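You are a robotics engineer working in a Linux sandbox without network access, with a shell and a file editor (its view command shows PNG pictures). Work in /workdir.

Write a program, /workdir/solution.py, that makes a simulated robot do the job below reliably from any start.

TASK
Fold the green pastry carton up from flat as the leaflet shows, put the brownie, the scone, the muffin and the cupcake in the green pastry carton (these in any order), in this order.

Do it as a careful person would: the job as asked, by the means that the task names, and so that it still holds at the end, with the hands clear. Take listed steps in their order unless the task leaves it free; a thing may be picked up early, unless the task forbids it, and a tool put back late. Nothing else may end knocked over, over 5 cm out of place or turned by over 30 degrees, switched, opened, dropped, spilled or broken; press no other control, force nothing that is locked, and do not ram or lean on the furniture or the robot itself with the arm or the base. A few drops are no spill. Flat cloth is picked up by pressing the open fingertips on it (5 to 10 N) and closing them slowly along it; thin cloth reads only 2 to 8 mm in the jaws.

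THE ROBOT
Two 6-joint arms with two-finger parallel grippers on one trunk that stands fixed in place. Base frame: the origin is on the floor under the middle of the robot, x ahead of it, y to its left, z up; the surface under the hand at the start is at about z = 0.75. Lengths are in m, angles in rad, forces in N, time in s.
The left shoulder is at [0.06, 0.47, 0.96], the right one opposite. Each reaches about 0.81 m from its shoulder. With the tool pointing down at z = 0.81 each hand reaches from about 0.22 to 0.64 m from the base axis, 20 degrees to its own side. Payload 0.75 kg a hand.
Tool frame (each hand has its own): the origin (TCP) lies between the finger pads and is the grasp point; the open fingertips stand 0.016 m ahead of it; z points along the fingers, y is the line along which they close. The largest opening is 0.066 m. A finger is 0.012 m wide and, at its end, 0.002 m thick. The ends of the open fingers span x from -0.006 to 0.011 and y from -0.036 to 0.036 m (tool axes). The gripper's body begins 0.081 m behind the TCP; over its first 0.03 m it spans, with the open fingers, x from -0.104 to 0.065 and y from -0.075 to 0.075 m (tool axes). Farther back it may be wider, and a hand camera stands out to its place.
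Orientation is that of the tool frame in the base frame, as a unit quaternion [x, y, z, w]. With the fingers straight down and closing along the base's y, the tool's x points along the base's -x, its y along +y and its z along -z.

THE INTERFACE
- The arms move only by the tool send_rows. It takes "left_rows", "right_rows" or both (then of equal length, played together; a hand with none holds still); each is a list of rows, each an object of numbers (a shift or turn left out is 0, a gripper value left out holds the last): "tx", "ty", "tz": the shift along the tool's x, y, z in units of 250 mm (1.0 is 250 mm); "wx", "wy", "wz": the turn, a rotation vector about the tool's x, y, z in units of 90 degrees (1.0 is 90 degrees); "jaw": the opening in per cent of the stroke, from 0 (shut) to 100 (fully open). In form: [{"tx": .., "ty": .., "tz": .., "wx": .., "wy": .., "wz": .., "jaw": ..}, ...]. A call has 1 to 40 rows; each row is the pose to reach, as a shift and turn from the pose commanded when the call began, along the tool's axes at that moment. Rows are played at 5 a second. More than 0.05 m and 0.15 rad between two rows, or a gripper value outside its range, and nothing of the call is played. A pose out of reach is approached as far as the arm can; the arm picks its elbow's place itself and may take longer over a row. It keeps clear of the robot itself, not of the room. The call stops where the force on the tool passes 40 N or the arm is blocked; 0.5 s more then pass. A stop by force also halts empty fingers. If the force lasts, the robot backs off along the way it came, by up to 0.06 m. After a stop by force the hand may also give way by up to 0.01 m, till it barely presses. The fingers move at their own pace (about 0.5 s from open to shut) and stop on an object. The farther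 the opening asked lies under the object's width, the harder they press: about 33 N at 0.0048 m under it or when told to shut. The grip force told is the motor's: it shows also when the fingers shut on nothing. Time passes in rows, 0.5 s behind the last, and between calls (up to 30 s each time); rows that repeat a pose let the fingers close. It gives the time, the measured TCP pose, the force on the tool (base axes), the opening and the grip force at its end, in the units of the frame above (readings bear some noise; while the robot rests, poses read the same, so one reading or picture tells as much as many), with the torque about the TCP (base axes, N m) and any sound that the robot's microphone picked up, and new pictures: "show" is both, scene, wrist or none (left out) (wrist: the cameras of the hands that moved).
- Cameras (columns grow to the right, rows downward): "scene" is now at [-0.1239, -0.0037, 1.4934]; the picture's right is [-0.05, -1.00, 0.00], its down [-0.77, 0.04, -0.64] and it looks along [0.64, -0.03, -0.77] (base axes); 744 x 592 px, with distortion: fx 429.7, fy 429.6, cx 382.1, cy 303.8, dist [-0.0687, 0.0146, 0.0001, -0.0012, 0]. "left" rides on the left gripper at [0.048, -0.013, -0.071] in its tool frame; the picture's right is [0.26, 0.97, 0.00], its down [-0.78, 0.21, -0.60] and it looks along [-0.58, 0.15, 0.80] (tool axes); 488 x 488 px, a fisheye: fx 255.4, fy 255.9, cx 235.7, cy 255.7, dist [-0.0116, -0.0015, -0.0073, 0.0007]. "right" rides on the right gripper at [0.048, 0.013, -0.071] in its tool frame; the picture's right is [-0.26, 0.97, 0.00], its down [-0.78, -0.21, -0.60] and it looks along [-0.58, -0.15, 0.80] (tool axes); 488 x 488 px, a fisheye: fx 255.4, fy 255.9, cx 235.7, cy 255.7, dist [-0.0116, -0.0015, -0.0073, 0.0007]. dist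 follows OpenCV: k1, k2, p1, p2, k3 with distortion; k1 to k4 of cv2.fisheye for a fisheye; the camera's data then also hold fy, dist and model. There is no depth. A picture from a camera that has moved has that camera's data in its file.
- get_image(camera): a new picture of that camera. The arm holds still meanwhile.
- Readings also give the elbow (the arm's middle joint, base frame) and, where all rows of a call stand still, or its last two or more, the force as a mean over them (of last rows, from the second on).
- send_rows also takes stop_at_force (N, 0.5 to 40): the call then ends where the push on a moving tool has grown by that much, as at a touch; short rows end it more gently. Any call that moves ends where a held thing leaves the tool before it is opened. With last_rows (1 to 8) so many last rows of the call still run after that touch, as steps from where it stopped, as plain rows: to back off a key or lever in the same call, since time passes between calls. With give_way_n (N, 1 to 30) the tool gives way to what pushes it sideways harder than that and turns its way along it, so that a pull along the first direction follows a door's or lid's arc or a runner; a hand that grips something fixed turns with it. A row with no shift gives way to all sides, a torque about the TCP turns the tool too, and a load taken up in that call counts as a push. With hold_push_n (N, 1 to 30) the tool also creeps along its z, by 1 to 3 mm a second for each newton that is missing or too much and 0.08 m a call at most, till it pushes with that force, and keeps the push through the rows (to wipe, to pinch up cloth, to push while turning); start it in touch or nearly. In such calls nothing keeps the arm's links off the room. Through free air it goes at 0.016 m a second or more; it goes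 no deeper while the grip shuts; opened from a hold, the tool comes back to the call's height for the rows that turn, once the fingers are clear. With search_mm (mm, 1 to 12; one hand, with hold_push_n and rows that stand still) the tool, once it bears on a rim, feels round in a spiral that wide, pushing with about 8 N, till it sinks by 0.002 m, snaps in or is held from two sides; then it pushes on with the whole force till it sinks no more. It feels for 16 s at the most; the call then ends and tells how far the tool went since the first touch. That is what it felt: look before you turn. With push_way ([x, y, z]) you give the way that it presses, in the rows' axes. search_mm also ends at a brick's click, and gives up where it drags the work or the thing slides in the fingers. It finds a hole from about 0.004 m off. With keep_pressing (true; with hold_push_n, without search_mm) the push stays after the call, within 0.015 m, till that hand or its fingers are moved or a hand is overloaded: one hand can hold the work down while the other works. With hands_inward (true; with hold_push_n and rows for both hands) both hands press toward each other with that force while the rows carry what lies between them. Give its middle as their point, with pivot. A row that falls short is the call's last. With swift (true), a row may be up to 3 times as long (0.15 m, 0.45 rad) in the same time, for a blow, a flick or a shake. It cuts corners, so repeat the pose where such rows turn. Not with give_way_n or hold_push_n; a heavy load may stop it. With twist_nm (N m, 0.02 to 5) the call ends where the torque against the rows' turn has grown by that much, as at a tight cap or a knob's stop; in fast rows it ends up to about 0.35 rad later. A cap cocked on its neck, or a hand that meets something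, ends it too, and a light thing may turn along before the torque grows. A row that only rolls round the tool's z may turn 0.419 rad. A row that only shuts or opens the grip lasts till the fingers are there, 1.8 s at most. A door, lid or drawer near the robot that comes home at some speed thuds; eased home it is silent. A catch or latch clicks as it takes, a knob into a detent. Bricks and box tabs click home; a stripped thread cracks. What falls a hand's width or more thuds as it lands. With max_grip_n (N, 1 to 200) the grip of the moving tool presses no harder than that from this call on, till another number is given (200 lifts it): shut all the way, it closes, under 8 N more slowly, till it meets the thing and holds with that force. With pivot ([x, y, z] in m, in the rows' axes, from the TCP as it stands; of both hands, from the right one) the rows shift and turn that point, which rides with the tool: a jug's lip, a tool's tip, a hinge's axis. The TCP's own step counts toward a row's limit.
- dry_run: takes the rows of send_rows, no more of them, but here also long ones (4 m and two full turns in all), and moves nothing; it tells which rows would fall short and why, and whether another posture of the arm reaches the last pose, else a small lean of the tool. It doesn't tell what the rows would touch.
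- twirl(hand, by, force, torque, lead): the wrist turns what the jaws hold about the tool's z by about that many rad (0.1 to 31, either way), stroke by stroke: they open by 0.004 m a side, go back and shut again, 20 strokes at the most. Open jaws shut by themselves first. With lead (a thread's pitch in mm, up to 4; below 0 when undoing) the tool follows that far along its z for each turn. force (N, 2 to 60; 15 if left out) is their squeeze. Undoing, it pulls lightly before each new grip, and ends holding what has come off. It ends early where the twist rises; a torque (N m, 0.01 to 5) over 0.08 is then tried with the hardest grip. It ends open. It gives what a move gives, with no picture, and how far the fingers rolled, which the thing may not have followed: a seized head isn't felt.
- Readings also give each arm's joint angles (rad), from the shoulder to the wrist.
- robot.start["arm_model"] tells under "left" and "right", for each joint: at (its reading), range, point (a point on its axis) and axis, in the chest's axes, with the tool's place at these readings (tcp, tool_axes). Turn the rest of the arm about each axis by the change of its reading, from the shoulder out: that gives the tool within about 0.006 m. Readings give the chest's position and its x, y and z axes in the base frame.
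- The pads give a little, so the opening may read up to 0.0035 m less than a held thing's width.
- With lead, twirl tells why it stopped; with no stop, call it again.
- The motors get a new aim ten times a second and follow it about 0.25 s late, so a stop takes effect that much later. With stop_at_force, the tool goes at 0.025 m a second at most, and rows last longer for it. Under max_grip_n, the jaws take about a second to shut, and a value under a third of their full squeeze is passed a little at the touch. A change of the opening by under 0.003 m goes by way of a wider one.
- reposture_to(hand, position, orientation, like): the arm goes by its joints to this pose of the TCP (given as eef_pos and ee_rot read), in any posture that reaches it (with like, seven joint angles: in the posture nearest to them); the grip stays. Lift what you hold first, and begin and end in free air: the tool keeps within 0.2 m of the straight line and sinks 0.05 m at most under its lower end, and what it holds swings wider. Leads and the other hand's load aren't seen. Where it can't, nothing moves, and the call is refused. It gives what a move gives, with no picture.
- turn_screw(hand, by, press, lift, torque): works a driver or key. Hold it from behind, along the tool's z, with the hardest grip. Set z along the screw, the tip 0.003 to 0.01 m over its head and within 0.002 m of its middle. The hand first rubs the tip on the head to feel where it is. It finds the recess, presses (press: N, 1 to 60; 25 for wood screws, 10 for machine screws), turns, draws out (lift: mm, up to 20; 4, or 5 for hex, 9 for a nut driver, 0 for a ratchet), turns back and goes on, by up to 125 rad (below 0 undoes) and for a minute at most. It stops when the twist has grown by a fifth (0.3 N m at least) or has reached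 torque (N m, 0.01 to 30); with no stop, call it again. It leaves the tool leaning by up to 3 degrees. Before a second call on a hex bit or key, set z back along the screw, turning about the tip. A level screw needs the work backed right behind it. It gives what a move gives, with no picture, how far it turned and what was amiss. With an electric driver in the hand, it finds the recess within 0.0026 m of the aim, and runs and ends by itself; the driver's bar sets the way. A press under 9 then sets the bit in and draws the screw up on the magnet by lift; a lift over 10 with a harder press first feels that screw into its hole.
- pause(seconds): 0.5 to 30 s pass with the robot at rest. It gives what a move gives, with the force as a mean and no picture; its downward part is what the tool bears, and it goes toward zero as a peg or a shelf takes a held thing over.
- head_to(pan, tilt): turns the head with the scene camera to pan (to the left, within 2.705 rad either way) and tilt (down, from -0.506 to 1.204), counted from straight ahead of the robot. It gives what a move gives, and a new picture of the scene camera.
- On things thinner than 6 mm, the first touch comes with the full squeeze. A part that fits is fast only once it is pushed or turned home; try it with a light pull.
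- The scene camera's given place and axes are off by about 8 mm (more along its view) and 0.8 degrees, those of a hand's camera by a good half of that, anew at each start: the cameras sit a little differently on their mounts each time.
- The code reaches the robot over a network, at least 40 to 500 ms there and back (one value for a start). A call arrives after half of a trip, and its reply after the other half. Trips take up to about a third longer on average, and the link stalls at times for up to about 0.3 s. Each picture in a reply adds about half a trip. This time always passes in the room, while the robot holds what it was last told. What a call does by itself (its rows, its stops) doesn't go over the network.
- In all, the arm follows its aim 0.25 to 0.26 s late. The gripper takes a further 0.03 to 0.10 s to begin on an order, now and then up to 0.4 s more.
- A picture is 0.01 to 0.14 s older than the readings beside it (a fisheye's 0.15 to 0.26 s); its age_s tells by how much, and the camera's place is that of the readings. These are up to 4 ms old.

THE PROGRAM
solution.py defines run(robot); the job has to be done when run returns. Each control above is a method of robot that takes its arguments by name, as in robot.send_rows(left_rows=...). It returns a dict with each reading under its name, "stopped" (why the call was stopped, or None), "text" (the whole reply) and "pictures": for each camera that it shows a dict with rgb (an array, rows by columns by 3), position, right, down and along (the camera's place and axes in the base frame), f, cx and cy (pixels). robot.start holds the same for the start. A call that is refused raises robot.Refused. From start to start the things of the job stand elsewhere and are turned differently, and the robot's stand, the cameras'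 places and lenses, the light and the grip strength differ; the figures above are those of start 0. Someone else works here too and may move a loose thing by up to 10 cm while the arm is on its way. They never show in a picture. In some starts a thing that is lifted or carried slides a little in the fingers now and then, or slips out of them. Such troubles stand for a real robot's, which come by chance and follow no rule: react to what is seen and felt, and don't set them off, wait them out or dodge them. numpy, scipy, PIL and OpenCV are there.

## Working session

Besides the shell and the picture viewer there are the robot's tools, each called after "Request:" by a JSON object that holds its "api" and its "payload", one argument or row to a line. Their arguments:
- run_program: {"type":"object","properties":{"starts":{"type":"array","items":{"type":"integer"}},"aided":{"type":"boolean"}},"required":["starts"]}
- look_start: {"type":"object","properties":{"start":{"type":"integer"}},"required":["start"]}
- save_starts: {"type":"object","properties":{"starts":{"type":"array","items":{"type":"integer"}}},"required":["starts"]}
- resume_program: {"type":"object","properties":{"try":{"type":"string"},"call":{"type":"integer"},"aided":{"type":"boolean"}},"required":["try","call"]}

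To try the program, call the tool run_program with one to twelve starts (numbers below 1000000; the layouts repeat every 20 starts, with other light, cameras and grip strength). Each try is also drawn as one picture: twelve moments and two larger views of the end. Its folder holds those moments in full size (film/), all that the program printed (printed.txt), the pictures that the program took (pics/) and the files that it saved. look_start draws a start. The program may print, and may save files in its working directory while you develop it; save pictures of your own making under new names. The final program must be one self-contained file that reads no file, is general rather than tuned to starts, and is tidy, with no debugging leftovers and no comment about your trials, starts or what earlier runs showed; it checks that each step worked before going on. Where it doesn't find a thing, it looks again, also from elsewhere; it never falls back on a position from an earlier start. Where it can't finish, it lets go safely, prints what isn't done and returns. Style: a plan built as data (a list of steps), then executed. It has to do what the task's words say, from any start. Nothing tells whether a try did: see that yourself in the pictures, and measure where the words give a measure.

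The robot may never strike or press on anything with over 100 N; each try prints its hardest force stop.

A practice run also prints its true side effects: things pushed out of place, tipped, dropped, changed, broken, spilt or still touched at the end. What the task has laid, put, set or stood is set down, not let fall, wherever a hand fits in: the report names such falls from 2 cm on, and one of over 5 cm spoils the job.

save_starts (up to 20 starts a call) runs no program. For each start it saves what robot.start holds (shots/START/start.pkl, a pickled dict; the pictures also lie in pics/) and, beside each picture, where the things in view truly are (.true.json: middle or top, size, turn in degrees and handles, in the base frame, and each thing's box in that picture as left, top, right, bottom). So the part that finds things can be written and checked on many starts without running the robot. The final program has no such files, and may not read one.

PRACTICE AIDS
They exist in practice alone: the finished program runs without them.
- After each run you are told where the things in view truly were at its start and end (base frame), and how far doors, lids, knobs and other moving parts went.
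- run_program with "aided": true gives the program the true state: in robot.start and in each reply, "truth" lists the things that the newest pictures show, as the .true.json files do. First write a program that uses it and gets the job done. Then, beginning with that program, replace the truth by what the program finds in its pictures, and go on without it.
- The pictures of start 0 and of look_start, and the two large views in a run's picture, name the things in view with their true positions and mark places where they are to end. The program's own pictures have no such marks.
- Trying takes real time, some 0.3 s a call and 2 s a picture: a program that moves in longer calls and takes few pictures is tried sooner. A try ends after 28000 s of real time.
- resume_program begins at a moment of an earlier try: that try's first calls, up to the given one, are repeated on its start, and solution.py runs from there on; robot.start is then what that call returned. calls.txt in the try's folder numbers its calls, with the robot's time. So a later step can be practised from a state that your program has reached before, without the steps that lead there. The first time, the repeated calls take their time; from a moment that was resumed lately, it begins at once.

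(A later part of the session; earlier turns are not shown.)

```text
truly, at the start (base frame, m): green pastry carton middle [0.336, 0.135, 0.751], turned -88.0 degrees; brownie middle [0.438, -0.238, 0.767], turned -81.0 degrees; green pastry carton inside top [0.34, 0.135, 0.752], turned -88.0 degrees; scone middle [0.349, -0.252, 0.77], turned -71.0 degrees; muffin middle [0.335, -0.163, 0.776], turned -66.0 degrees; cupcake middle [0.424, -0.149, 0.78], turned -76.0 degrees; green pastry carton back wall middle [0.418, 0.137, 0.751], turned to 0.0 degrees (shut 90.0, open 0.0); green pastry carton front wall middle [0.254, 0.132, 0.751], turned to 0.0 degrees (shut 90.0, open 0.0); green pastry carton right outer wall middle [0.34, 0.013, 0.751], turned to 0.0 degrees (shut 90.0, open 0.0); green pastry carton right wall top middle [0.341, -0.011, 0.751], turned to 0.0 degrees (shut 90.0, open 0.0); green pastry carton right back ear middle [0.421, 0.013, 0.751], turned to 0.0 degrees (shut 90.0, open 0.0); green pastry carton right front ear middle [0.26, 0.007, 0.751], turned to 0.0 degrees (shut 90.0, open 0.0); green pastry carton right inner wall middle [0.342, -0.033, 0.751], turned to 0.0 degrees (shut 90.0, open 0.0); green pastry carton left outer wall middle [0.332, 0.257, 0.751], turned to 0.0 degrees (shut 90.0, open 0.0); steel platter middle [0.386, -0.2, 0.755], turned -81.0 degrees; green pastry carton left back ear middle [0.413, 0.262, 0.751], turned to 0.0 degrees (shut 90.0, open 0.0)
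truly, at the end (base frame, m): green pastry carton middle [0.302, 0.027, 0.751], turned -92.0 degrees; brownie middle [0.277, 0.07, 0.765], turned 88.0 degrees; green pastry carton inside top [0.306, 0.026, 0.752], turned -92.0 degrees; scone middle [0.332, 0.067, 0.768], turned -110.0 degrees; muffin middle [0.333, -0.017, 0.774], turned -104.0 degrees; cupcake middle [0.273, -0.014, 0.778], turned -129.0 degrees; pastry carton leaflet middle [0.374, 0.617, 0.883], turned -87.0 degrees; open cake box middle [0.574, 0.41, 0.784], turned -87.0 degrees; sponge middle [0.58, -0.37, 0.766]; steel platter middle [0.386, -0.2, 0.755], turned -81.0 degrees; left open cake box left dust flap middle [0.693, 0.494, 0.804], turned to 61.6 degrees (shut 89.0, open 0.0)
truly, parts that move: green pastry carton back wall turns from 90 (shut) to 0 (open) degrees: 0 at the start, 0 to 152.6 on the way, 87.9 at the end; green pastry carton front wall turns from 90 (shut) to 0 (open) degrees: 0 at the start, 0 to 155.7 on the way, 84.5 at the end; green pastry carton right outer wall turns from 90 (shut) to 0 (open) degrees: 0 at the start, -0.2 to 119.6 on the way, 89.3 at the end; green pastry carton right wall top turns from 90 (shut) to 0 (open) degrees: 0 at the start, 0 to 91.1 on the way, 85.4 at the end; green pastry carton right back ear turns from 90 (shut) to 0 (open) degrees: 0 at the start, -36 to 146.8 on the way, 89.5 at the end; green pastry carton right front ear turns from 90 (shut) to 0 (open) degrees: 0 at the start, -49.5 to 146.2 on the way, 89.5 at the end; green pastry carton right inner wall turns from 90 (shut) to 0 (open) degrees: 0 at the start, -0.2 to 106.8 on the way, 93.6 at the end; green pastry carton left outer wall turns from 90 (shut) to 0 (open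) degrees: 0 at the start, -4.6 to 120.5 on the way, 89.3 at the end
The carton is folded and the four pastries are in it.

start 409: the program ran to its end; ended at 1092 s after 426 calls; force stops 0; side effects: none; picture: runs/075_start409/film.png
truly, at the start (base frame, m): green pastry carton middle [0.332, 0.152, 0.751], turned -111.0 degrees; brownie middle [0.373, -0.294, 0.767], turned -99.0 degrees; green pastry carton inside top [0.336, 0.15, 0.752], turned -111.0 degrees; scone middle [0.284, -0.28, 0.77], turned -89.0 degrees; muffin middle [0.298, -0.191, 0.776], turned -84.0 degrees; cupcake middle [0.387, -0.205, 0.78], turned -94.0 degrees; green pastry carton back wall middle [0.409, 0.122, 0.751], turned to 0.0 degrees (shut 90.0, open 0.0); green pastry carton right outer wall middle [0.288, 0.038, 0.751], turned to 0.0 degrees (shut 90.0, open 0.0); green pastry carton right back ear middle [0.362, 0.006, 0.751], turned to 0.0 degrees (shut 90.0, open 0.0); green pastry carton right wall top middle [0.28, 0.016, 0.751], turned to 0.0 degrees (shut 90.0, open 0.0); green pastry carton front wall middle [0.256, 0.181, 0.751], turned to 0.0 degrees (shut 90.0, open 0.0); green pastry carton right inner wall middle [0.271, -0.005, 0.751], turned to 0.0 degrees (shut 90.0, open 0.0); green pastry carton right front ear middle [0.212, 0.065, 0.751], turned to 0.0 degrees (shut 90.0, open 0.0); open cake box middle [0.528, 0.105, 0.784], turned -94.0 degrees; steel platter middle [0.336, -0.242, 0.755], turned -99.0 degrees; green pastry carton left outer wall middle [0.376, 0.265, 0.751], turned to 0.0 degrees (shut 90.0, open 0.0)
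truly, at the end (base frame, m): green pastry carton middle [0.284, -0.022, 0.751], turned -90.0 degrees; brownie middle [0.312, 0.017, 0.765], turned -180.0 degrees; green pastry carton inside top [0.288, -0.022, 0.752], turned -90.0 degrees; scone middle [0.256, 0.016, 0.768], turned -129.0 degrees; muffin middle [0.314, -0.069, 0.774], turned -115.0 degrees; cupcake middle [0.257, -0.066, 0.778], turned -144.0 degrees; pastry carton leaflet middle [0.318, 0.57, 0.883], turned -90.0 degrees; sponge middle [0.53, -0.42, 0.766]; open cake box middle [0.524, 0.36, 0.784], turned -87.0 degrees; steel platter middle [0.336, -0.242, 0.755], turned -99.0 degrees; marker pen middle [0.53, -0.32, 0.759], turned -2.0 degrees; top green box blank tuck flap middle [0.549, 0.66, 0.758], turned to -0.0 degrees (shut 90.0, open 0.0); left open cake box left dust flap middle [0.643, 0.444, 0.804], turned to 61.6 degrees (shut 89.0, open 0.0); top green box blank left dust flap middle [0.622, 0.573, 0.758], turned to 0.0 degrees (shut 90.0, open 0.0); left open cake box lid middle [0.638, 0.366, 0.787], turned to -120.0 degrees (shut 90.0, open -25.0); top green box blank lid middle [0.619, 0.662, 0.758], turned to 0.0 degrees (shut 90.0, open 0.0)
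truly, parts that move: green pastry carton back wall turns from 90 (shut) to 0 (open) degrees: 0 at the start, 0 to 152.3 on the way, 88.3 at the end; green pastry carton right outer wall turns from 90 (shut) to 0 (open) degrees: 0 at the start, -0.1 to 119.1 on the way, 89.3 at the end; green pastry carton right back ear turns from 90 (shut) to 0 (open) degrees: 0 at the start, -30.5 to 146.3 on the way, 89.5 at the end; green pastry carton right wall top turns from 90 (shut) to 0 (open) degrees: 0 at the start, 0 to 99.5 on the way, 86.5 at the end; green pastry carton front wall turns from 90 (shut) to 0 (open) degrees: 0 at the start, 0 to 154.2 on the way, 85.4 at the end; green pastry carton right inner wall turns from 90 (shut) to 0 (open) degrees: 0 at the start, -0.1 to 107.4 on the way, 92.5 at the end; green pastry carton right front ear turns from 90 (shut) to 0 (open) degrees: 0 at the start, -30.6 to 147 on the way, 89.5 at the end; green pastry carton left outer wall turns from 90 (shut) to 0 (open) degrees: 0 at the start, -6.6 to 120.5 on the way, 89.4 at the end
The carton is folded and the four pastries are in it.

start 410: the program ran to its end; ended at 1152 s after 462 calls; force stops 5, the hardest at 44 N; side effects: none; picture: runs/075_start410/film.png
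truly, at the start (base frame, m): green pastry carton middle [0.421, 0.205, 0.751], turned -113.0 degrees; brownie middle [0.466, -0.231, 0.767], turned -99.0 degrees; green pastry carton inside top [0.425, 0.204, 0.752], turned -113.0 degrees; scone middle [0.377, -0.216, 0.77], turned -89.0 degrees; muffin middle [0.391, -0.127, 0.776], turned -84.0 degrees; cupcake middle [0.48, -0.142, 0.78], turned -94.0 degrees; steel platter middle [0.429, -0.179, 0.755], turned -99.0 degrees; green pastry carton right front ear middle [0.298, 0.123, 0.751], turned to 0.0 degrees (shut 90.0, open 0.0); green pastry carton right outer wall middle [0.373, 0.093, 0.751], turned to 0.0 degrees (shut 90.0, open 0.0); green pastry carton right wall top middle [0.363, 0.072, 0.751], turned to 0.0 degrees (shut 90.0, open 0.0); green pastry carton right inner wall middle [0.354, 0.051, 0.751], turned to 0.0 degrees (shut 90.0, open 0.0); green pastry carton front wall middle [0.346, 0.238, 0.751], turned to 0.0 degrees (shut 90.0, open 0.0); ink pad middle [0.599, -0.155, 0.757], turned -90.0 degrees; green pastry carton right back ear middle [0.445, 0.059, 0.751], turned to 0.0 degrees (shut 90.0, open 0.0); green pastry carton back wall middle [0.496, 0.172, 0.751], turned to 0.0 degrees (shut 90.0, open 0.0); order card middle [0.6, 0.0, 0.75], turned -88.0 degrees
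truly, at the end (base frame, m): green pastry carton middle [0.362, 0.04, 0.751], turned -89.0 degrees; brownie middle [0.397, -0.003, 0.765], turned -179.0 degrees; green pastry carton inside top [0.366, 0.04, 0.752], turned -89.0 degrees; scone middle [0.339, -0.004, 0.768], turned -130.0 degrees; muffin middle [0.394, 0.081, 0.774], turned -103.0 degrees; cupcake middle [0.34, 0.081, 0.778], turned -125.0 degrees; pastry carton leaflet middle [0.426, 0.666, 0.883], turned -87.0 degrees; sponge middle [0.63, -0.37, 0.766]; open cake box middle [0.627, 0.409, 0.784], turned -85.0 degrees; steel platter middle [0.429, -0.179, 0.755], turned -99.0 degrees
truly, parts that move: green pastry carton right front ear turns from 90 (shut) to 0 (open) degrees: 0 at the start, -31.4 to 151 on the way, 89.5 at the end; green pastry carton right outer wall turns from 90 (shut) to 0 (open) degrees: 0 at the start, -9.2 to 117.6 on the way, 89.3 at the end; green pastry carton right wall top turns from 90 (shut) to 0 (open) degrees: 0 at the start, -0.7 to 88.7 on the way, 86.2 at the end; green pastry carton right inner wall turns from 90 (shut) to 0 (open) degrees: 0 at the start, -0.1 to 107.4 on the way, 92.8 at the end; green pastry carton front wall turns from 90 (shut) to 0 (open) degrees: 0 at the start, 0 to 153.1 on the way, 89.5 at the end; green pastry carton right back ear turns from 90 (shut) to 0 (open) degrees: 0 at the start, -27.5 to 150.7 on the way, 89.5 at the end; green pastry carton back wall turns from 90 (shut) to 0 (open) degrees: 0 at the start, 0 to 151.8 on the way, 85.8 at the end; green pastry carton left front ear turns from 90 (shut) to 0 (open) degrees: 0 at the start, -31.8 to 145.4 on the way, 89.5 at the end
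The carton is folded and the four pastries are in it.

start 412: the program ran to its end; ended at 1653 s after 622 calls; force stops 4, the hardest at 48 N; side effects: none; picture: runs/075_start412/film.png
truly, at the start (base frame, m): green pastry carton middle [0.384, 0.145, 0.751], turned -85.0 degrees; brownie middle [0.436, -0.225, 0.767], turned -79.0 degrees; green pastry carton inside top [0.388, 0.146, 0.752], turned -85.0 degrees; scone middle [0.347, -0.241, 0.77], turned -69.0 degrees; muffin middle [0.331, -0.153, 0.776], turned -64.0 degrees; cupcake middle [0.419, -0.136, 0.78], turned -74.0 degrees; green pastry carton front wall middle [0.303, 0.138, 0.751], turned to 0.0 degrees (shut 90.0, open 0.0); green pastry carton right front ear middle [0.316, 0.014, 0.751], turned to 0.0 degrees (shut 90.0, open 0.0); green pastry carton right outer wall middle [0.396, 0.024, 0.751], turned to 0.0 degrees (shut 90.0, open 0.0); green pastry carton right wall top middle [0.398, 0.001, 0.751], turned to 0.0 degrees (shut 90.0, open 0.0); green pastry carton right inner wall middle [0.4, -0.022, 0.751], turned to 0.0 degrees (shut 90.0, open 0.0); green pastry carton back wall middle [0.466, 0.153, 0.751], turned to -0.0 degrees (shut 90.0, open 0.0); green pastry carton right back ear middle [0.476, 0.029, 0.751], turned to 0.0 degrees (shut 90.0, open 0.0); green pastry carton left front ear middle [0.292, 0.262, 0.751], turned to 0.0 degrees (shut 90.0, open 0.0); green pastry carton left outer wall middle [0.373, 0.267, 0.751], turned to 0.0 degrees (shut 90.0, open 0.0); steel platter middle [0.383, -0.189, 0.755], turned -79.0 degrees
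truly, at the end (base frame, m): green pastry carton middle [0.375, 0.362, 0.751], turned -92.0 degrees; brownie middle [0.436, -0.225, 0.767], turned -79.0 degrees; green pastry carton inside top [0.379, 0.362, 0.752], turned -92.0 degrees; scone middle [0.347, -0.241, 0.77], turned -69.0 degrees; muffin middle [0.331, -0.153, 0.776], turned -64.0 degrees; cupcake middle [0.419, -0.136, 0.78], turned -74.0 degrees; pastry carton leaflet middle [0.354, 0.676, 0.883], turned -92.0 degrees; green pastry carton left wall top middle [0.379, 0.461, 0.793], turned to 87.3 degrees (shut 90.0, open 0.0); green pastry carton left front ear middle [0.343, 0.462, 0.772], turned to 89.5 degrees (shut 90.0, open 0.0); green pastry carton left inner wall middle [0.378, 0.458, 0.773], turned to 91.7 degrees (shut 90.0, open 0.0); green pastry carton left back ear middle [0.414, 0.46, 0.772], turned to 89.5 degrees (shut 90.0, open 0.0); green pastry carton front wall middle [0.313, 0.365, 0.772], turned to 87.6 degrees (shut 90.0, open 0.0); green pastry carton back wall middle [0.437, 0.36, 0.772], turned to 87.6 degrees (shut 90.0, open 0.0); green pastry carton right inner wall middle [0.371, 0.249, 0.799], turned to 60.7 degrees (shut 90.0, open 0.0); sponge middle [0.58, -0.37, 0.766]; green pastry carton right front ear middle [0.336, 0.263, 0.772], turned to 85.2 degrees (shut 90.0, open 0.0)
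truly, parts that move: green pastry carton front wall turns from 90 (shut) to 0 (open) degrees: 0 at the start, 0 to 152.4 on the way, 87.6 at the end; green pastry carton right front ear turns from 90 (shut) to 0 (open) degrees: 0 at the start, -29.1 to 152.7 on the way, 85.2 at the end; green pastry carton right outer wall turns from 90 (shut) to 0 (open) degrees: 0 at the start, -0.3 to 116.1 on the way, 47 at the end; green pastry carton right wall top turns from 90 (shut) to 0 (open) degrees: 0 at the start, 0 to 110.5 on the way, 35.2 at the end; green pastry carton right inner wall turns from 90 (shut) to 0 (open) degrees: 0 at the start, -0.1 to 115.8 on the way, 60.7 at the end; green pastry carton back wall turns from 90 (shut) to 0 (open) degrees: -0 at the start, -0 to 152.9 on the way, 87.6 at the end; green pastry carton right back ear turns from 90 (shut) to 0 (open) degrees: 0 at the start, -35.7 to 153 on the way, 85.2 at the end; green pastry carton left front ear turns from 90 (shut) to 0 (open) degrees: 0 at the start, -29.6 to 155.6 on the way, 89.5 at the end
Could not roll the right end over and lock it: the flap does not stay up.
Not done: roll the right end over and lock it; slide the carton up to the platter; put the cupcake in the carton; put the muffin in the carton; put the scone in the carton; put the brownie in the carton; check that all pastries are in the carton.

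start 414: the program ran to its end; ended at 1178 s after 415 calls; force stops 1, the hardest at 43 N; side effects: none; picture: runs/075_start414/film.png
truly, at the start (base frame, m): green pastry carton middle [0.41, 0.129, 0.751], turned -69.0 degrees; brownie middle [0.382, -0.252, 0.767], turned -171.0 degrees; green pastry carton inside top [0.414, 0.131, 0.752], turned -69.0 degrees; scone middle [0.368, -0.163, 0.77], turned -161.0 degrees; muffin middle [0.457, -0.149, 0.776], turned -156.0 degrees; cupcake middle [0.471, -0.238, 0.78], turned -166.0 degrees; steel platter middle [0.42, -0.201, 0.755], turned -171.0 degrees; green pastry carton front wall middle [0.333, 0.1, 0.751], turned to 0.0 degrees (shut 90.0, open 0.0); green pastry carton right front ear middle [0.379, -0.016, 0.751], turned to 0.0 degrees (shut 90.0, open 0.0); green pastry carton right outer wall middle [0.453, 0.015, 0.751], turned to 0.0 degrees (shut 90.0, open 0.0); green pastry carton left front ear middle [0.291, 0.217, 0.751], turned to 0.0 degrees (shut 90.0, open 0.0); green pastry carton right wall top middle [0.462, -0.007, 0.751], turned to 0.0 degrees (shut 90.0, open 0.0); green pastry carton back wall middle [0.487, 0.158, 0.751], turned to 0.0 degrees (shut 90.0, open 0.0); green pastry carton left outer wall middle [0.367, 0.243, 0.751], turned to 0.0 degrees (shut 90.0, open 0.0); green pastry carton right inner wall middle [0.47, -0.028, 0.751], turned to 0.0 degrees (shut 90.0, open 0.0); green pastry carton left wall top middle [0.359, 0.265, 0.751], turned to 0.0 degrees (shut 90.0, open 0.0)
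truly, at the end (base frame, m): green pastry carton middle [0.358, 0.02, 0.751], turned -89.0 degrees; brownie middle [0.332, -0.023, 0.765], turned -179.0 degrees; green pastry carton inside top [0.362, 0.02, 0.752], turned -89.0 degrees; scone middle [0.387, -0.021, 0.768], turned 158.0 degrees; muffin middle [0.386, 0.064, 0.774], turned -172.0 degrees; cupcake middle [0.336, 0.065, 0.778], turned 155.0 degrees; pastry carton leaflet middle [0.408, 0.559, 0.883], turned -92.0 degrees; sponge middle [0.63, -0.42, 0.766]; steel platter middle [0.419, -0.201, 0.755], turned -171.0 degrees; marker pen middle [0.63, -0.32, 0.759], turned -2.0 degrees; open cake box middle [0.624, 0.36, 0.784], turned -87.0 degrees
truly, parts that move: green pastry carton front wall turns from 90 (shut) to 0 (open) degrees: 0 at the start, 0 to 151.8 on the way, 88.3 at the end; green pastry carton right front ear turns from 90 (shut) to 0 (open) degrees: 0 at the start, -32.5 to 154.3 on the way, 89.5 at the end; green pastry carton right outer wall turns from 90 (shut) to 0 (open) degrees: 0 at the start, -0.1 to 119.1 on the way, 89.4 at the end; green pastry carton left front ear turns from 90 (shut) to 0 (open) degrees: 0 at the start, -32.6 to 146 on the way, 89.5 at the end; green pastry carton right wall top turns from 90 (shut) to 0 (open) degrees: 0 at the start, 0 to 103.2 on the way, 87.9 at the end; green pastry carton back wall turns from 90 (shut) to 0 (open) degrees: 0 at the start, 0 to 152.2 on the way, 85.5 at the end; green pastry carton left outer wall turns from 90 (shut) to 0 (open) degrees: 0 at the start, -1.3 to 112.8 on the way, 89.4 at the end; green pastry carton right inner wall turns from 90 (shut) to 0 (open) degrees: 0 at the start, -0.2 to 107 on the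 way, 92.5 at the end
The carton is folded and the four pastries are in it.

start 416: the program ran to its end; ended at 1128 s after 485 calls; force stops 2, the hardest at 43 N; side effects: none; picture: runs/075_start416/film.png
truly, at the start (base frame, m): green pastry carton middle [0.34, 0.17, 0.751], turned -101.0 degrees; brownie middle [0.376, -0.239, 0.767], turned -82.0 degrees; green pastry carton inside top [0.344, 0.169, 0.752], turned -101.0 degrees; scone middle [0.287, -0.251, 0.77], turned -72.0 degrees; muffin middle [0.274, -0.162, 0.776], turned -67.0 degrees; cupcake middle [0.363, -0.15, 0.78], turned -77.0 degrees; green pastry carton right outer wall middle [0.316, 0.05, 0.751], turned to 0.0 degrees (shut 90.0, open 0.0); green pastry carton right wall top middle [0.311, 0.027, 0.751], turned to 0.0 degrees (shut 90.0, open 0.0); green pastry carton right back ear middle [0.394, 0.031, 0.751], turned to 0.0 degrees (shut 90.0, open 0.0); green pastry carton back wall middle [0.421, 0.153, 0.751], turned to 0.0 degrees (shut 90.0, open 0.0); green pastry carton right inner wall middle [0.307, 0.005, 0.751], turned to 0.0 degrees (shut 90.0, open 0.0); steel platter middle [0.325, -0.201, 0.755], turned -82.0 degrees; green pastry carton right front ear middle [0.237, 0.063, 0.751], turned to 0.0 degrees (shut 90.0, open 0.0); green pastry carton front wall middle [0.26, 0.186, 0.751], turned to 0.0 degrees (shut 90.0, open 0.0); open cake box middle [0.528, 0.105, 0.784], turned -94.0 degrees; green pastry carton left outer wall middle [0.365, 0.289, 0.751], turned to 0.0 degrees (shut 90.0, open 0.0)
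truly, at the end (base frame, m): green pastry carton middle [0.292, 0.017, 0.751], turned -90.0 degrees; brownie middle [0.263, 0.058, 0.765], turned -89.0 degrees; green pastry carton inside top [0.296, 0.017, 0.752], turned -90.0 degrees; scone middle [0.321, 0.06, 0.768], turned -104.0 degrees; muffin middle [0.321, -0.021, 0.774], turned -97.0 degrees; cupcake middle [0.266, -0.022, 0.778], turned -127.0 degrees; pastry carton leaflet middle [0.303, 0.576, 0.883], turned -91.0 degrees; sponge middle [0.53, -0.42, 0.766]; open cake box middle [0.524, 0.36, 0.784], turned -87.0 degrees; marker pen middle [0.53, -0.32, 0.759], turned -2.0 degrees; top green box blank tuck flap middle [0.549, 0.66, 0.758], turned to -0.0 degrees (shut 90.0, open 0.0); left open cake box left dust flap middle [0.643, 0.444, 0.804], turned to 61.6 degrees (shut 89.0, open 0.0); top green box blank left dust flap middle [0.622, 0.573, 0.758], turned to 0.0 degrees (shut 90.0, open 0.0); steel platter middle [0.325, -0.201, 0.755], turned -82.0 degrees; left open cake box lid middle [0.638, 0.366, 0.787], turned to -120.0 degrees (shut 90.0, open -25.0); top green box blank lid middle [0.619, 0.662, 0.758], turned to 0.0 degrees (shut 90.0, open 0.0)
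truly, parts that move: green pastry carton right outer wall turns from 90 (shut) to 0 (open) degrees: 0 at the start, -0.4 to 119.5 on the way, 89.3 at the end; green pastry carton right wall top turns from 90 (shut) to 0 (open) degrees: 0 at the start, -0.1 to 87.8 on the way, 85.8 at the end; green pastry carton right back ear turns from 90 (shut) to 0 (open) degrees: 0 at the start, -27.5 to 154.9 on the way, 89.5 at the end; green pastry carton back wall turns from 90 (shut) to 0 (open) degrees: 0 at the start, 0 to 152 on the way, 88.8 at the end; green pastry carton right inner wall turns from 90 (shut) to 0 (open) degrees: 0 at the start, -0.1 to 106.2 on the way, 93.2 at the end; green pastry carton right front ear turns from 90 (shut) to 0 (open) degrees: 0 at the start, -29.8 to 155 on the way, 89.5 at the end; green pastry carton front wall turns from 90 (shut) to 0 (open) degrees: 0 at the start, 0 to 153.6 on the way, 85.6 at the end; green pastry carton left outer wall turns from 90 (shut) to 0 (open) degrees: 0 at the start, -9.7 to 114.3 on the way, 89.4 at the end
The carton is folded and the four pastries are in it.

start 419: the program ran to its end; ended at 1070 s after 459 calls; force stops 2, the hardest at 40 N; side effects: none; picture: runs/075_start419/film.png
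truly, at the start (base frame, m): green pastry carton middle [0.409, 0.267, 0.751], turned -90.0 degrees; brownie middle [0.432, -0.253, 0.767], turned -91.0 degrees; green pastry carton inside top [0.413, 0.267, 0.752], turned -90.0 degrees; scone middle [0.342, -0.251, 0.77], turned -81.0 degrees; muffin middle [0.344, -0.161, 0.776], turned -76.0 degrees; cupcake middle [0.434, -0.163, 0.78], turned -86.0 degrees; green pastry carton right front ear middle [0.328, 0.142, 0.751], turned to 0.0 degrees (shut 90.0, open 0.0); steel platter middle [0.388, -0.207, 0.755], turned -91.0 degrees; green pastry carton right outer wall middle [0.408, 0.145, 0.751], turned to 0.0 degrees (shut 90.0, open 0.0); green pastry carton right wall top middle [0.408, 0.122, 0.751], turned to 0.0 degrees (shut 90.0, open 0.0); green pastry carton right inner wall middle [0.408, 0.099, 0.751], turned to 0.0 degrees (shut 90.0, open 0.0); green pastry carton front wall middle [0.326, 0.267, 0.751], turned to 0.0 degrees (shut 90.0, open 0.0); green pastry carton right back ear middle [0.489, 0.142, 0.751], turned to 0.0 degrees (shut 90.0, open 0.0); green pastry carton back wall middle [0.491, 0.267, 0.751], turned to 0.0 degrees (shut 90.0, open 0.0); ink pad middle [0.549, -0.105, 0.757], turned -90.0 degrees; open cake box middle [0.578, 0.205, 0.784], turned -94.0 degrees
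truly, at the end (base frame, m): green pastry carton middle [0.31, 0.005, 0.751], turned -91.0 degrees; brownie middle [0.285, 0.047, 0.765], turned 179.0 degrees; green pastry carton inside top [0.314, 0.005, 0.752], turned -91.0 degrees; scone middle [0.339, 0.048, 0.768], turned -107.0 degrees; muffin middle [0.339, -0.035, 0.774], turned -103.0 degrees; cupcake middle [0.282, -0.036, 0.778], turned -127.0 degrees; pastry carton leaflet middle [0.371, 0.675, 0.883], turned -88.0 degrees; open cake box middle [0.574, 0.46, 0.784], turned -87.0 degrees; sponge middle [0.58, -0.32, 0.766]; steel platter middle [0.388, -0.207, 0.755], turned -91.0 degrees; left open cake box left dust flap middle [0.693, 0.544, 0.804], turned to 61.6 degrees (shut 89.0, open 0.0)
truly, parts that move: green pastry carton right front ear turns from 90 (shut) to 0 (open) degrees: 0 at the start, -37.7 to 150.7 on the way, 89.5 at the end; green pastry carton right outer wall turns from 90 (shut) to 0 (open) degrees: 0 at the start, -0.1 to 117.9 on the way, 89.3 at the end; green pastry carton right wall top turns from 90 (shut) to 0 (open) degrees: 0 at the start, -0.1 to 95.5 on the way, 86.2 at the end; green pastry carton right inner wall turns from 90 (shut) to 0 (open) degrees: 0 at the start, -0.2 to 107.7 on the way, 92.8 at the end; green pastry carton front wall turns from 90 (shut) to 0 (open) degrees: 0 at the start, 0 to 153.4 on the way, 84.9 at the end; green pastry carton right back ear turns from 90 (shut) to 0 (open) degrees: 0 at the start, -25.6 to 150.5 on the way, 89.5 at the end; green pastry carton back wall turns from 90 (shut) to 0 (open) degrees: 0 at the start, 0 to 150.6 on the way, 88.5 at the end; green pastry carton left front ear turns from 90 (shut) to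 0 (open) degrees: 0 at the start, -37.9 to 146.6 on the way, 89.5 at the end
The carton is folded and the four pastries are in it.

start 431: the program ran to its end; ended at 1144 s after 479 calls; force stops 4, the hardest at 43 N; side effects: none; picture: runs/075_start431/film.png
truly, at the start (base frame, m): green pastry carton middle [0.314, 0.277, 0.751], turned -113.0 degrees; brownie middle [0.38, -0.106, 0.767], turned -92.0 degrees; green pastry carton inside top [0.318, 0.275, 0.752], turned -113.0 degrees; scone middle [0.29, -0.103, 0.77], turned -82.0 degrees; muffin middle [0.294, -0.013, 0.776], turned -77.0 degrees; cupcake middle [0.384, -0.017, 0.78], turned -87.0 degrees; steel platter middle [0.337, -0.06, 0.755], turned -92.0 degrees; ink pad middle [0.499, -0.055, 0.757], turned -90.0 degrees; marker pen middle [0.53, -0.17, 0.759], turned -2.0 degrees; green pastry carton right back ear middle [0.34, 0.13, 0.751], turned to 0.0 degrees (shut 90.0, open 0.0); ink pad lid middle [0.571, -0.055, 0.752], turned to 180.0 degrees (shut 0.0, open 180.0); green pastry carton right inner wall middle [0.249, 0.122, 0.751], turned to 0.0 degrees (shut 90.0, open 0.0); green pastry carton left back ear middle [0.437, 0.36, 0.751], turned to 0.0 degrees (shut 90.0, open 0.0); green pastry carton left outer wall middle [0.361, 0.389, 0.751], turned to 0.0 degrees (shut 90.0, open 0.0); order card middle [0.5, 0.1, 0.75], turned -88.0 degrees; green pastry carton right wall top middle [0.257, 0.143, 0.751], turned to 0.0 degrees (shut 90.0, open 0.0)
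truly, at the end (base frame, m): green pastry carton middle [0.293, 0.157, 0.751], turned -89.0 degrees; brownie middle [0.324, 0.117, 0.765], turned 1.0 degrees; green pastry carton inside top [0.297, 0.157, 0.752], turned -89.0 degrees; scone middle [0.32, 0.2, 0.768], turned -25.0 degrees; muffin middle [0.267, 0.199, 0.774], turned -37.0 degrees; cupcake middle [0.27, 0.116, 0.778], turned -59.0 degrees; pastry carton leaflet middle [0.321, 0.742, 0.883], turned -95.0 degrees; open cake box middle [0.524, 0.51, 0.784], turned -87.0 degrees; green pastry carton left wall top middle [0.292, 0.256, 0.793], turned to 88.2 degrees (shut 90.0, open 0.0); green pastry carton left outer wall middle [0.292, 0.258, 0.772], turned to 89.4 degrees (shut 90.0, open 0.0); green pastry carton left back ear middle [0.327, 0.256, 0.771], turned to 89.5 degrees (shut 90.0, open 0.0); green pastry carton left inner wall middle [0.292, 0.254, 0.773], turned to 92.0 degrees (shut 90.0, open 0.0); green pastry carton left front ear middle [0.255, 0.255, 0.773], turned to 89.5 degrees (shut 90.0, open 0.0); sponge middle [0.53, -0.27, 0.766]; left open cake box lid middle [0.637, 0.516, 0.787], turned to -120.0 degrees (shut 90.0, open -25.0); left open cake box left dust flap middle [0.643, 0.595, 0.804], turned to 61.6 degrees (shut 89.0, open 0.0)
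truly, parts that move: green pastry carton right back ear turns from 90 (shut) to 0 (open) degrees: 0 at the start, -32.5 to 155.3 on the way, 89.5 at the end; ink pad lid turns from 0 (shut) to 180 (open) degrees: 180 at the start, 180 to 180 on the way, 180 at the end; green pastry carton right inner wall turns from 90 (shut) to 0 (open) degrees: 0 at the start, -0.1 to 108 on the way, 92.9 at the end; green pastry carton left back ear turns from 90 (shut) to 0 (open) degrees: 0 at the start, -32.5 to 148.5 on the way, 89.5 at the end; green pastry carton left outer wall turns from 90 (shut) to 0 (open) degrees: 0 at the start, -3 to 117.6 on the way, 89.4 at the end; green pastry carton right wall top turns from 90 (shut) to 0 (open) degrees: 0 at the start, 0 to 93.8 on the way, 86.1 at the end; green pastry carton left wall top turns from 90 (shut) to 0 (open) degrees: 0 at the start, -0.6 to 107 on the way, 88.2 at the end; green pastry carton back wall turns from 90 (shut) to 0 (open) degrees: 0 at the start, 0 to 152.7 on the way, 88.2 at the end
The carton is folded and the four pastries are in it.

start 407: the program ran to its end; ended at 1065 s after 440 calls; force stops 2, the hardest at 47 N; side effects: none; picture: runs/075_start407/film.png
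truly, at the start (base frame, m): green pastry carton middle [0.377, 0.257, 0.751], turned -76.0 degrees; brownie middle [0.422, -0.161, 0.767], turned -101.0 degrees; green pastry carton inside top [0.381, 0.258, 0.752], turned -76.0 degrees; scone middle [0.334, -0.145, 0.77], turned -91.0 degrees; muffin middle [0.35, -0.056, 0.776], turned -86.0 degrees; cupcake middle [0.439, -0.073, 0.78], turned -96.0 degrees; green pastry carton front wall middle [0.298, 0.236, 0.751], turned to 0.0 degrees (shut 90.0, open 0.0); steel platter middle [0.386, -0.109, 0.755], turned -101.0 degrees; green pastry carton back wall middle [0.457, 0.277, 0.751], turned to 0.0 degrees (shut 90.0, open 0.0); green pastry carton right outer wall middle [0.408, 0.138, 0.751], turned to 0.0 degrees (shut 90.0, open 0.0); green pastry carton left outer wall middle [0.347, 0.375, 0.751], turned to 0.0 degrees (shut 90.0, open 0.0); green pastry carton right front ear middle [0.331, 0.116, 0.751], turned to 0.0 degrees (shut 90.0, open 0.0); green pastry carton left front ear middle [0.268, 0.357, 0.751], turned to 0.0 degrees (shut 90.0, open 0.0); green pastry carton right wall top middle [0.414, 0.116, 0.751], turned to 0.0 degrees (shut 90.0, open 0.0); green pastry carton left wall top middle [0.341, 0.397, 0.751], turned to 0.0 degrees (shut 90.0, open 0.0); green pastry carton right back ear middle [0.487, 0.156, 0.751], turned to 0.0 degrees (shut 90.0, open 0.0)
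truly, at the end (base frame, m): green pastry carton middle [0.303, 0.113, 0.751], turned -92.0 degrees; brownie middle [0.274, 0.074, 0.765], turned 178.0 degrees; green pastry carton inside top [0.307, 0.113, 0.752], turned -92.0 degrees; scone middle [0.332, 0.156, 0.768], turned -21.0 degrees; muffin middle [0.284, 0.158, 0.774], turned -44.0 degrees; cupcake middle [0.326, 0.07, 0.778], turned -65.0 degrees; pastry carton leaflet middle [0.372, 0.736, 0.883], turned -85.0 degrees; open cake box middle [0.574, 0.51, 0.784], turned -87.0 degrees; green pastry carton left wall top middle [0.306, 0.212, 0.793], turned to 90.0 degrees (shut 90.0, open 0.0); green pastry carton left outer wall middle [0.306, 0.214, 0.772], turned to 89.3 degrees (shut 90.0, open 0.0); green pastry carton left inner wall middle [0.306, 0.209, 0.772], turned to 89.0 degrees (shut 90.0, open 0.0); green pastry carton left front ear middle [0.27, 0.213, 0.772], turned to 89.5 degrees (shut 90.0, open 0.0); left open cake box lid middle [0.688, 0.516, 0.787], turned to -120.0 degrees (shut 90.0, open -25.0)
truly, parts that move: green pastry carton front wall turns from 90 (shut) to 0 (open) degrees: 0 at the start, 0 to 154.4 on the way, 85.9 at the end; green pastry carton back wall turns from 90 (shut) to 0 (open) degrees: 0 at the start, 0 to 152.5 on the way, 88.8 at the end; green pastry carton right outer wall turns from 90 (shut) to 0 (open) degrees: 0 at the start, -0.2 to 117.6 on the way, 89.3 at the end; green pastry carton left outer wall turns from 90 (shut) to 0 (open) degrees: 0 at the start, -6.8 to 120.7 on the way, 89.3 at the end; green pastry carton right front ear turns from 90 (shut) to 0 (open) degrees: 0 at the start, -30.4 to 157.9 on the way, 89.5 at the end; green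 pastry carton left front ear turns from 90 (shut) to 0 (open) degrees: 0 at the start, -30.6 to 150.5 on the way, 89.5 at the end; green pastry carton right wall top turns from 90 (shut) to 0 (open) degrees: 0 at the start, -0.1 to 100.8 on the way, 88.1 at the end; green pastry carton left wall top turns from 90 (shut) to 0 (open) degrees: 0 at the start, -0.6 to 107.4 on the way, 90 at the end
The carton is folded and the four pastries are in it.
```

```bash
cd /workdir; cat runs/075_start412/printed.txt; ls runs/075_start412 runs/075_start412/pics | head -30; ls runs/075_start412/pics | wc -l; grep -n "class CloseEnd\|class RollEnd\|^class " solution.py
```

```text
Could not roll the right end over and lock it: the flap does not stay up.
Not done: roll the right end over and lock it; slide the carton up to the platter; put the cupcake in the carton; put the muffin in the carton; put the scone in the carton; put the brownie in the carton; check that all pastries are in the carton.
runs/075_start412:
calls.txt
film
film.png
pics
printed.txt
solution.py

runs/075_start412/pics:
000_left.json
000_left.png
000_right.json
000_right.png
000_scene.json
000_scene.png
003_scene.json
003_scene.png
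004_left.json
004_left.png
005_left.json
005_left.png
007_left.json
007_left.png
008_left.json
008_left.png
010_left.json
010_left.png
011_left.json
011_left.png
013_left.json
180
61:class Frame:
82:class View:
200:class Halt(Exception):
204:class Arm:
464:class Cues:
653:class Sketch:
904:class Pastry:
1059:class Room:
1170:class Stroke:
1212:class Lever(Stroke):
1359:class Knuckle(Lever):
1396:class Unbend(Lever):
1413:class EarSweep(Stroke):
1448:class Drag(Stroke):
1474:class Carry(Stroke):
1500:class RollOver(Stroke):
1574:class Squeeze(RollOver):
1586:class Press(Stroke):
1768:class Unfinished(Exception):
1772:class Job:
2024:class Survey:
2040:class Fold:
2078:class RaiseWall(Fold):
2134:class FoldEar(Fold):
2156:class CreaseInner(Fold):
2178:class RaiseOuter(Fold):
2194:class StandWall(Fold):
2210:class RollEnd(Fold):
2245:class BringCarton:
2268:class Pack:
2338:class Inspect:
```

View /workdir/runs/075_start412/film.png

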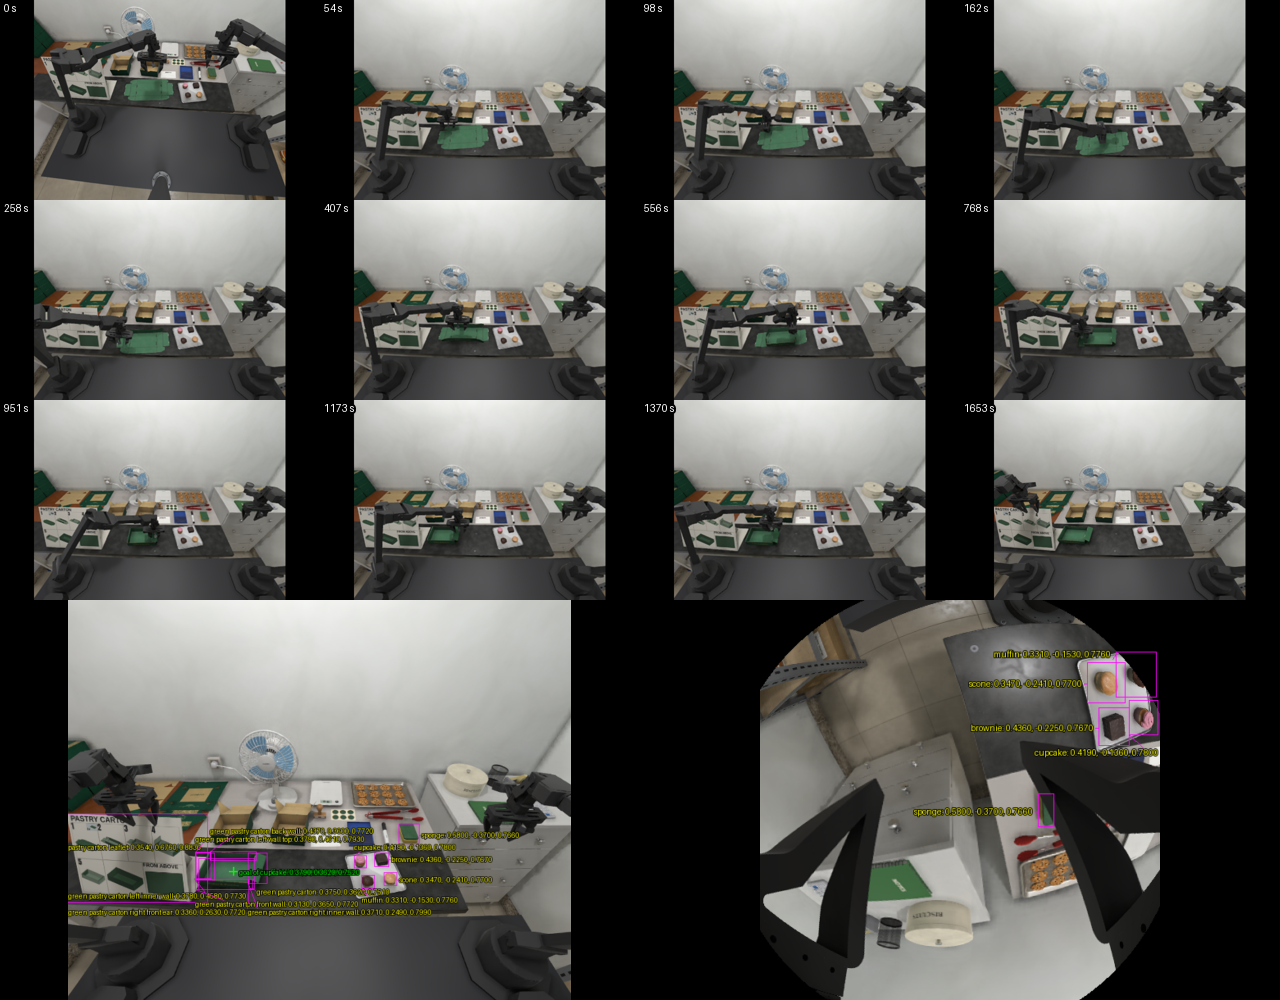

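```bash
cd /workdir; sed -n 1500,1612p solution.py; sed -n 2040,2076p solution.py; sed -n 2178,2244p solution.py
```

```text
class RollOver(Stroke):
    """Rolls a creased end wall over the ears and pushes its tabs home.

    Points are (outward from the wall's hinge, up). The slope is the inner wall's, downward from the level."""

    sv: int
    outer: float = 90
    crease: float = 180

    RADIUS, SPAN = 26, 58

    def way(self, a, b_out, push=0.0, spare=0.0, roll=0.0):
        width = b_out - a[0]
        return straddle(vec(0, self.sv * (OUTER_HINGE + a[0]), a[1]), 90 * self.sv, tool_yaw(90 * self.sv),
                        width, roll, max(0, width + spare), push, 0.3)

    def on_inner_wall(self, outer, slope, radius):
        top = outer + (180 + slope - outer) * 0.53
        out = OUTER * cos(outer) + TOP * cos(top) - radius * cos(slope) - CARD / 2 * sin(slope)
        up = OUTER * sin(outer) + TOP * sin(top) - radius * sin(slope) + CARD / 2 * (1 + cos(slope))
        return vec(out, up)

    def envelope(self):
        first, low = self.on_inner_wall(self.outer, self.outer + self.crease - 180, self.RADIUS), vec(-36, 10)
        return [self.way(first, first[0] + self.SPAN), self.way(low, low[0] + self.SPAN)]

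    def play_parts(self, ways, **options):
        """Plays the ways in short calls, so that the soft arm keeps up with the jaws."""
        for first in range(0, len(ways), 4):
            self.play(ways[first:first + 4], **options)

    def height(self):
        return self.arm.pose(self.carton)[0][2]

    def run(self):
        self.hook()
        self.clamp_home()

    def hook(self):
        """A bears on the inner wall and draws the outer wall upright by it, before it comes down on the ears.
        Then B closes in behind the outer wall."""
        first = min(0, self.outer + self.crease - 180)
        radius, push = np.interp(first, (-40, -15), (27, 22)), np.interp(first, (-40, -15), (1, 4))
        a = self.on_inner_wall(self.outer, first, radius)
        self.approach(self.way(a + (0, 9), a[0] + self.SPAN))
        ways = [self.way(a + (0, 4), a[0] + self.SPAN)]
        keys = [(self.outer, first, radius), (self.outer + 2, first + 12, radius), (74, max(-6, first + 16), 32),
                (77, max(4, first + 19), 31), (81, 20, 29), (84, 30, 27)]
        for key in small_steps(keys, (2.2, 5)):
            a = self.on_inner_wall(*key)
            ways.append(self.way(a, a[0] + self.SPAN, push))
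        for slope, b_out in ((37, 24), (44, 17), (50, 11), (56, 6), (62, 3), (67, 1.5), (72, 0.75), (72, 0.75)):
            ways.append(self.way(self.on_inner_wall(min(89, 80 + slope / 7.5), slope, self.RADIUS), b_out, 2))
        self.play_parts(jaws_later(ways))

    def clamp_home(self):
        """Squeezes both walls together, strokes the inner one down and lets go."""
        shut, outside = -TOP - CARD / 2, CARD / 2
        self.play_parts([self.way(self.on_inner_wall(90, slope, self.RADIUS), outside, 2, -12)
                         for slope in (78, 84, 90, 90, 90, 90)], grip=7)
        if self.height() > 28:
            raise Halt("the inner wall rests on the ears")
        if self.arm.width > 8:
            self.play([self.way((shut, 17), outside, 0, -6)] * 4, grip=FULL_GRIP)
        for keys in (((16, 4), (16, 8), (16, 8), (15, 12)), ((15, 12), (14, 15)), ((13, 15),) * 2, ((11, 17),) * 2):
            if "click" not in self.arm.heard and self.height() > 9:
                self.play([self.way((shut, up), outside, push, -6) for up, push in keys], grip=9)
        for up, push, roll, rows in ((11, 12, 0, 4), (9, 15, 3, 2), (9, 15, 6, 2), (9, 15, 9, 2)):
            if "click" not in self.arm.heard:
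                self.play([self.way((shut, up), outside, push, -9, roll)] * rows, grip=FULL_GRIP)
        self.leave([self.way((shut, 11), outside, 0, -6)]
                   + [self.way((shut - 0.7 * k, 11 + 0.3 * k), outside + 0.3 * k) for k in (4, 12, 24, 36, 50, 50)])


class Squeeze(RollOver):
    """Clamps an end that is already rolled over, to bring its tabs over their slots."""

    def envelope(self):
        return [self.way((-26, up), 14) for up in (18, SAFE)]

    def hook(self):
        self.approach(self.way((-26, 52), 14))
        self.play([self.way((-26, up), 14) for up in (42, 32, 23, 18)] + [self.way((-18, 18), 5)])


@dataclass
class Press(Stroke):
    """Presses on the top of a rolled end, whose tabs already stand in their slots, till they click."""

    sv: int

    def way(self, up, push=0.0):
        return straddle(vec(-25, self.sv * (OUTER_HINGE - TOP), up), 0, tool_yaw(0), 50, 0, None, push, 0.5)

    def envelope(self):
        return [self.way(up) for up in (42, SAFE)]

    def run(self):
        self.approach(self.way(52))
        self.play([self.way(48), self.way(45, 3), self.way(44, 8), self.way(43.5, 13), self.way(43.5, 13)])
        for push in (18, 23):
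            if "click" not in self.arm.heard:
                self.play([self.way(43.5, push)] * 3)
        self.leave([self.way(44, 4), self.way(48)])


# ---------------------------------------------------------------- packing

PLACES = (vec(-25, -42, 0), vec(28, -42, 0), vec(-25, 42, 0), vec(28, 42, 0))
LEANS, GOOD_MARGIN, HOVER = (0, 8, 16, 23, 30), 7, 68
RELEASE_GAP, PASTRY_GRIP = 54, 7
CORNER_SPARE = 5.5  # a corner catches on a rim that a round side slips past

class Fold:
    """Looks, and strokes again, until a flap stands as it should."""

    most = 10

    def carry_out(self, job):
        slides, self.history = 0, []
        while True:
            job.look(*self.side)
            if self.done(job, len(self.history)):
                return
            if len(self.history) == self.most or slides > 4:
                raise Unfinished("the flap does not stay up")
            self.prepare(job)
            stroke = job.make_room(self.strokes(job.angles, len(self.history)), insist=slides > 2)
            if stroke is None:
                slides += 1
            else:
                self.history.append(job.angles)
                self.perform(job, stroke)
                slides = 0

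    def prepare(self, job):
        """Makes good what the last stroke has undone."""

    def perform(self, job, stroke):
        job.perform(stroke)

    def stalls(self, value, measure):
        """How many of the last strokes in a row have gained next to nothing."""
        count = 0
        for before in reversed(self.history):
            if value > measure(before) + 2.5:
                break
            count += 1
        return count

class RaiseOuter(Fold):
    def __init__(self, sv):
        self.sv, self.side, self.text = sv, (0, sv), f"raise the {NAMES[0, sv]} end wall"

    def done(self, job, tries):
        return job.angles["outer", self.sv] > (56 if tries < 4 else 47)

    def strokes(self, angles, tries):
        sv, outer = self.sv, angles["outer", self.sv]
        hinge, length = (0, sv * OUTER_HINGE), 45
        if outer < 17:
            return [Lever(hinge, 90 * sv, 10, length, outer, 46, grip=7, spare=9, hover=60)]
        gap = min(32, 61 - length * cos(outer))
        return [Lever(hinge, 90 * sv, gap, length, outer, 42, 118, grip=7, hover=60, chunk=11)]


class StandWall(Fold):
    """Folding an ear leaves its wall leaning outward, and the ear too far from the middle."""

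    most = 3

    def __init__(self, su, sv):
        self.su, self.side, self.text = su, (0, sv), f"stand the {NAMES[su, 0]} wall upright"

    def done(self, job, tries):
        return job.angles["wall", self.su] > (85 if tries < 2 else 78)

    def strokes(self, angles, tries):
        su, wall = self.su, angles["wall", self.su]
        return [Lever((su * WALL_HINGE, 0), 90 - 90 * su, 22, WALL, wall, 6, 91 + 8 * tries, push=11, spare=8)]


class RollEnd(Fold):
    """The end is locked once both of its tabs have clicked."""

    most = 10

    def __init__(self, sv):
        self.sv, self.side, self.text = sv, (0, sv), f"roll the {NAMES[0, sv]} end over and lock it"
        self.clicks = 0

    def closed(self, angles):
        return crease_of(angles, self.sv) > 145 and angles["outer", self.sv] > 74

    def done(self, job, tries):
        return self.closed(job.angles) and (self.clicks >= 2 or sum(map(self.closed, self.history)) >= 4)

    def prepare(self, job):
        if not self.closed(job.angles):
            self.clicks = 0
            if self.history:
                for step in (RaiseOuter(self.sv), StandWall(BACK, self.sv), StandWall(FRONT, self.sv)):
                    step.carry_out(job)

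    def strokes(self, angles, tries):
        if not self.closed(angles):
            return [RollOver(self.sv, angles["outer", self.sv], crease_of(angles, self.sv))]
        return [Squeeze(self.sv) if sum(map(self.closed, self.history)) % 2 else Press(self.sv)]

    def perform(self, job, stroke):
        job.arm.heard = ""
        if job.perform(stroke) or "click" in job.arm.heard:
            job.angles = {name: 90 if name[0] != "wall" and name[-1] == self.sv else angle
                          for name, angle in job.angles.items()}
        self.clicks += job.arm.heard.count("click")
```

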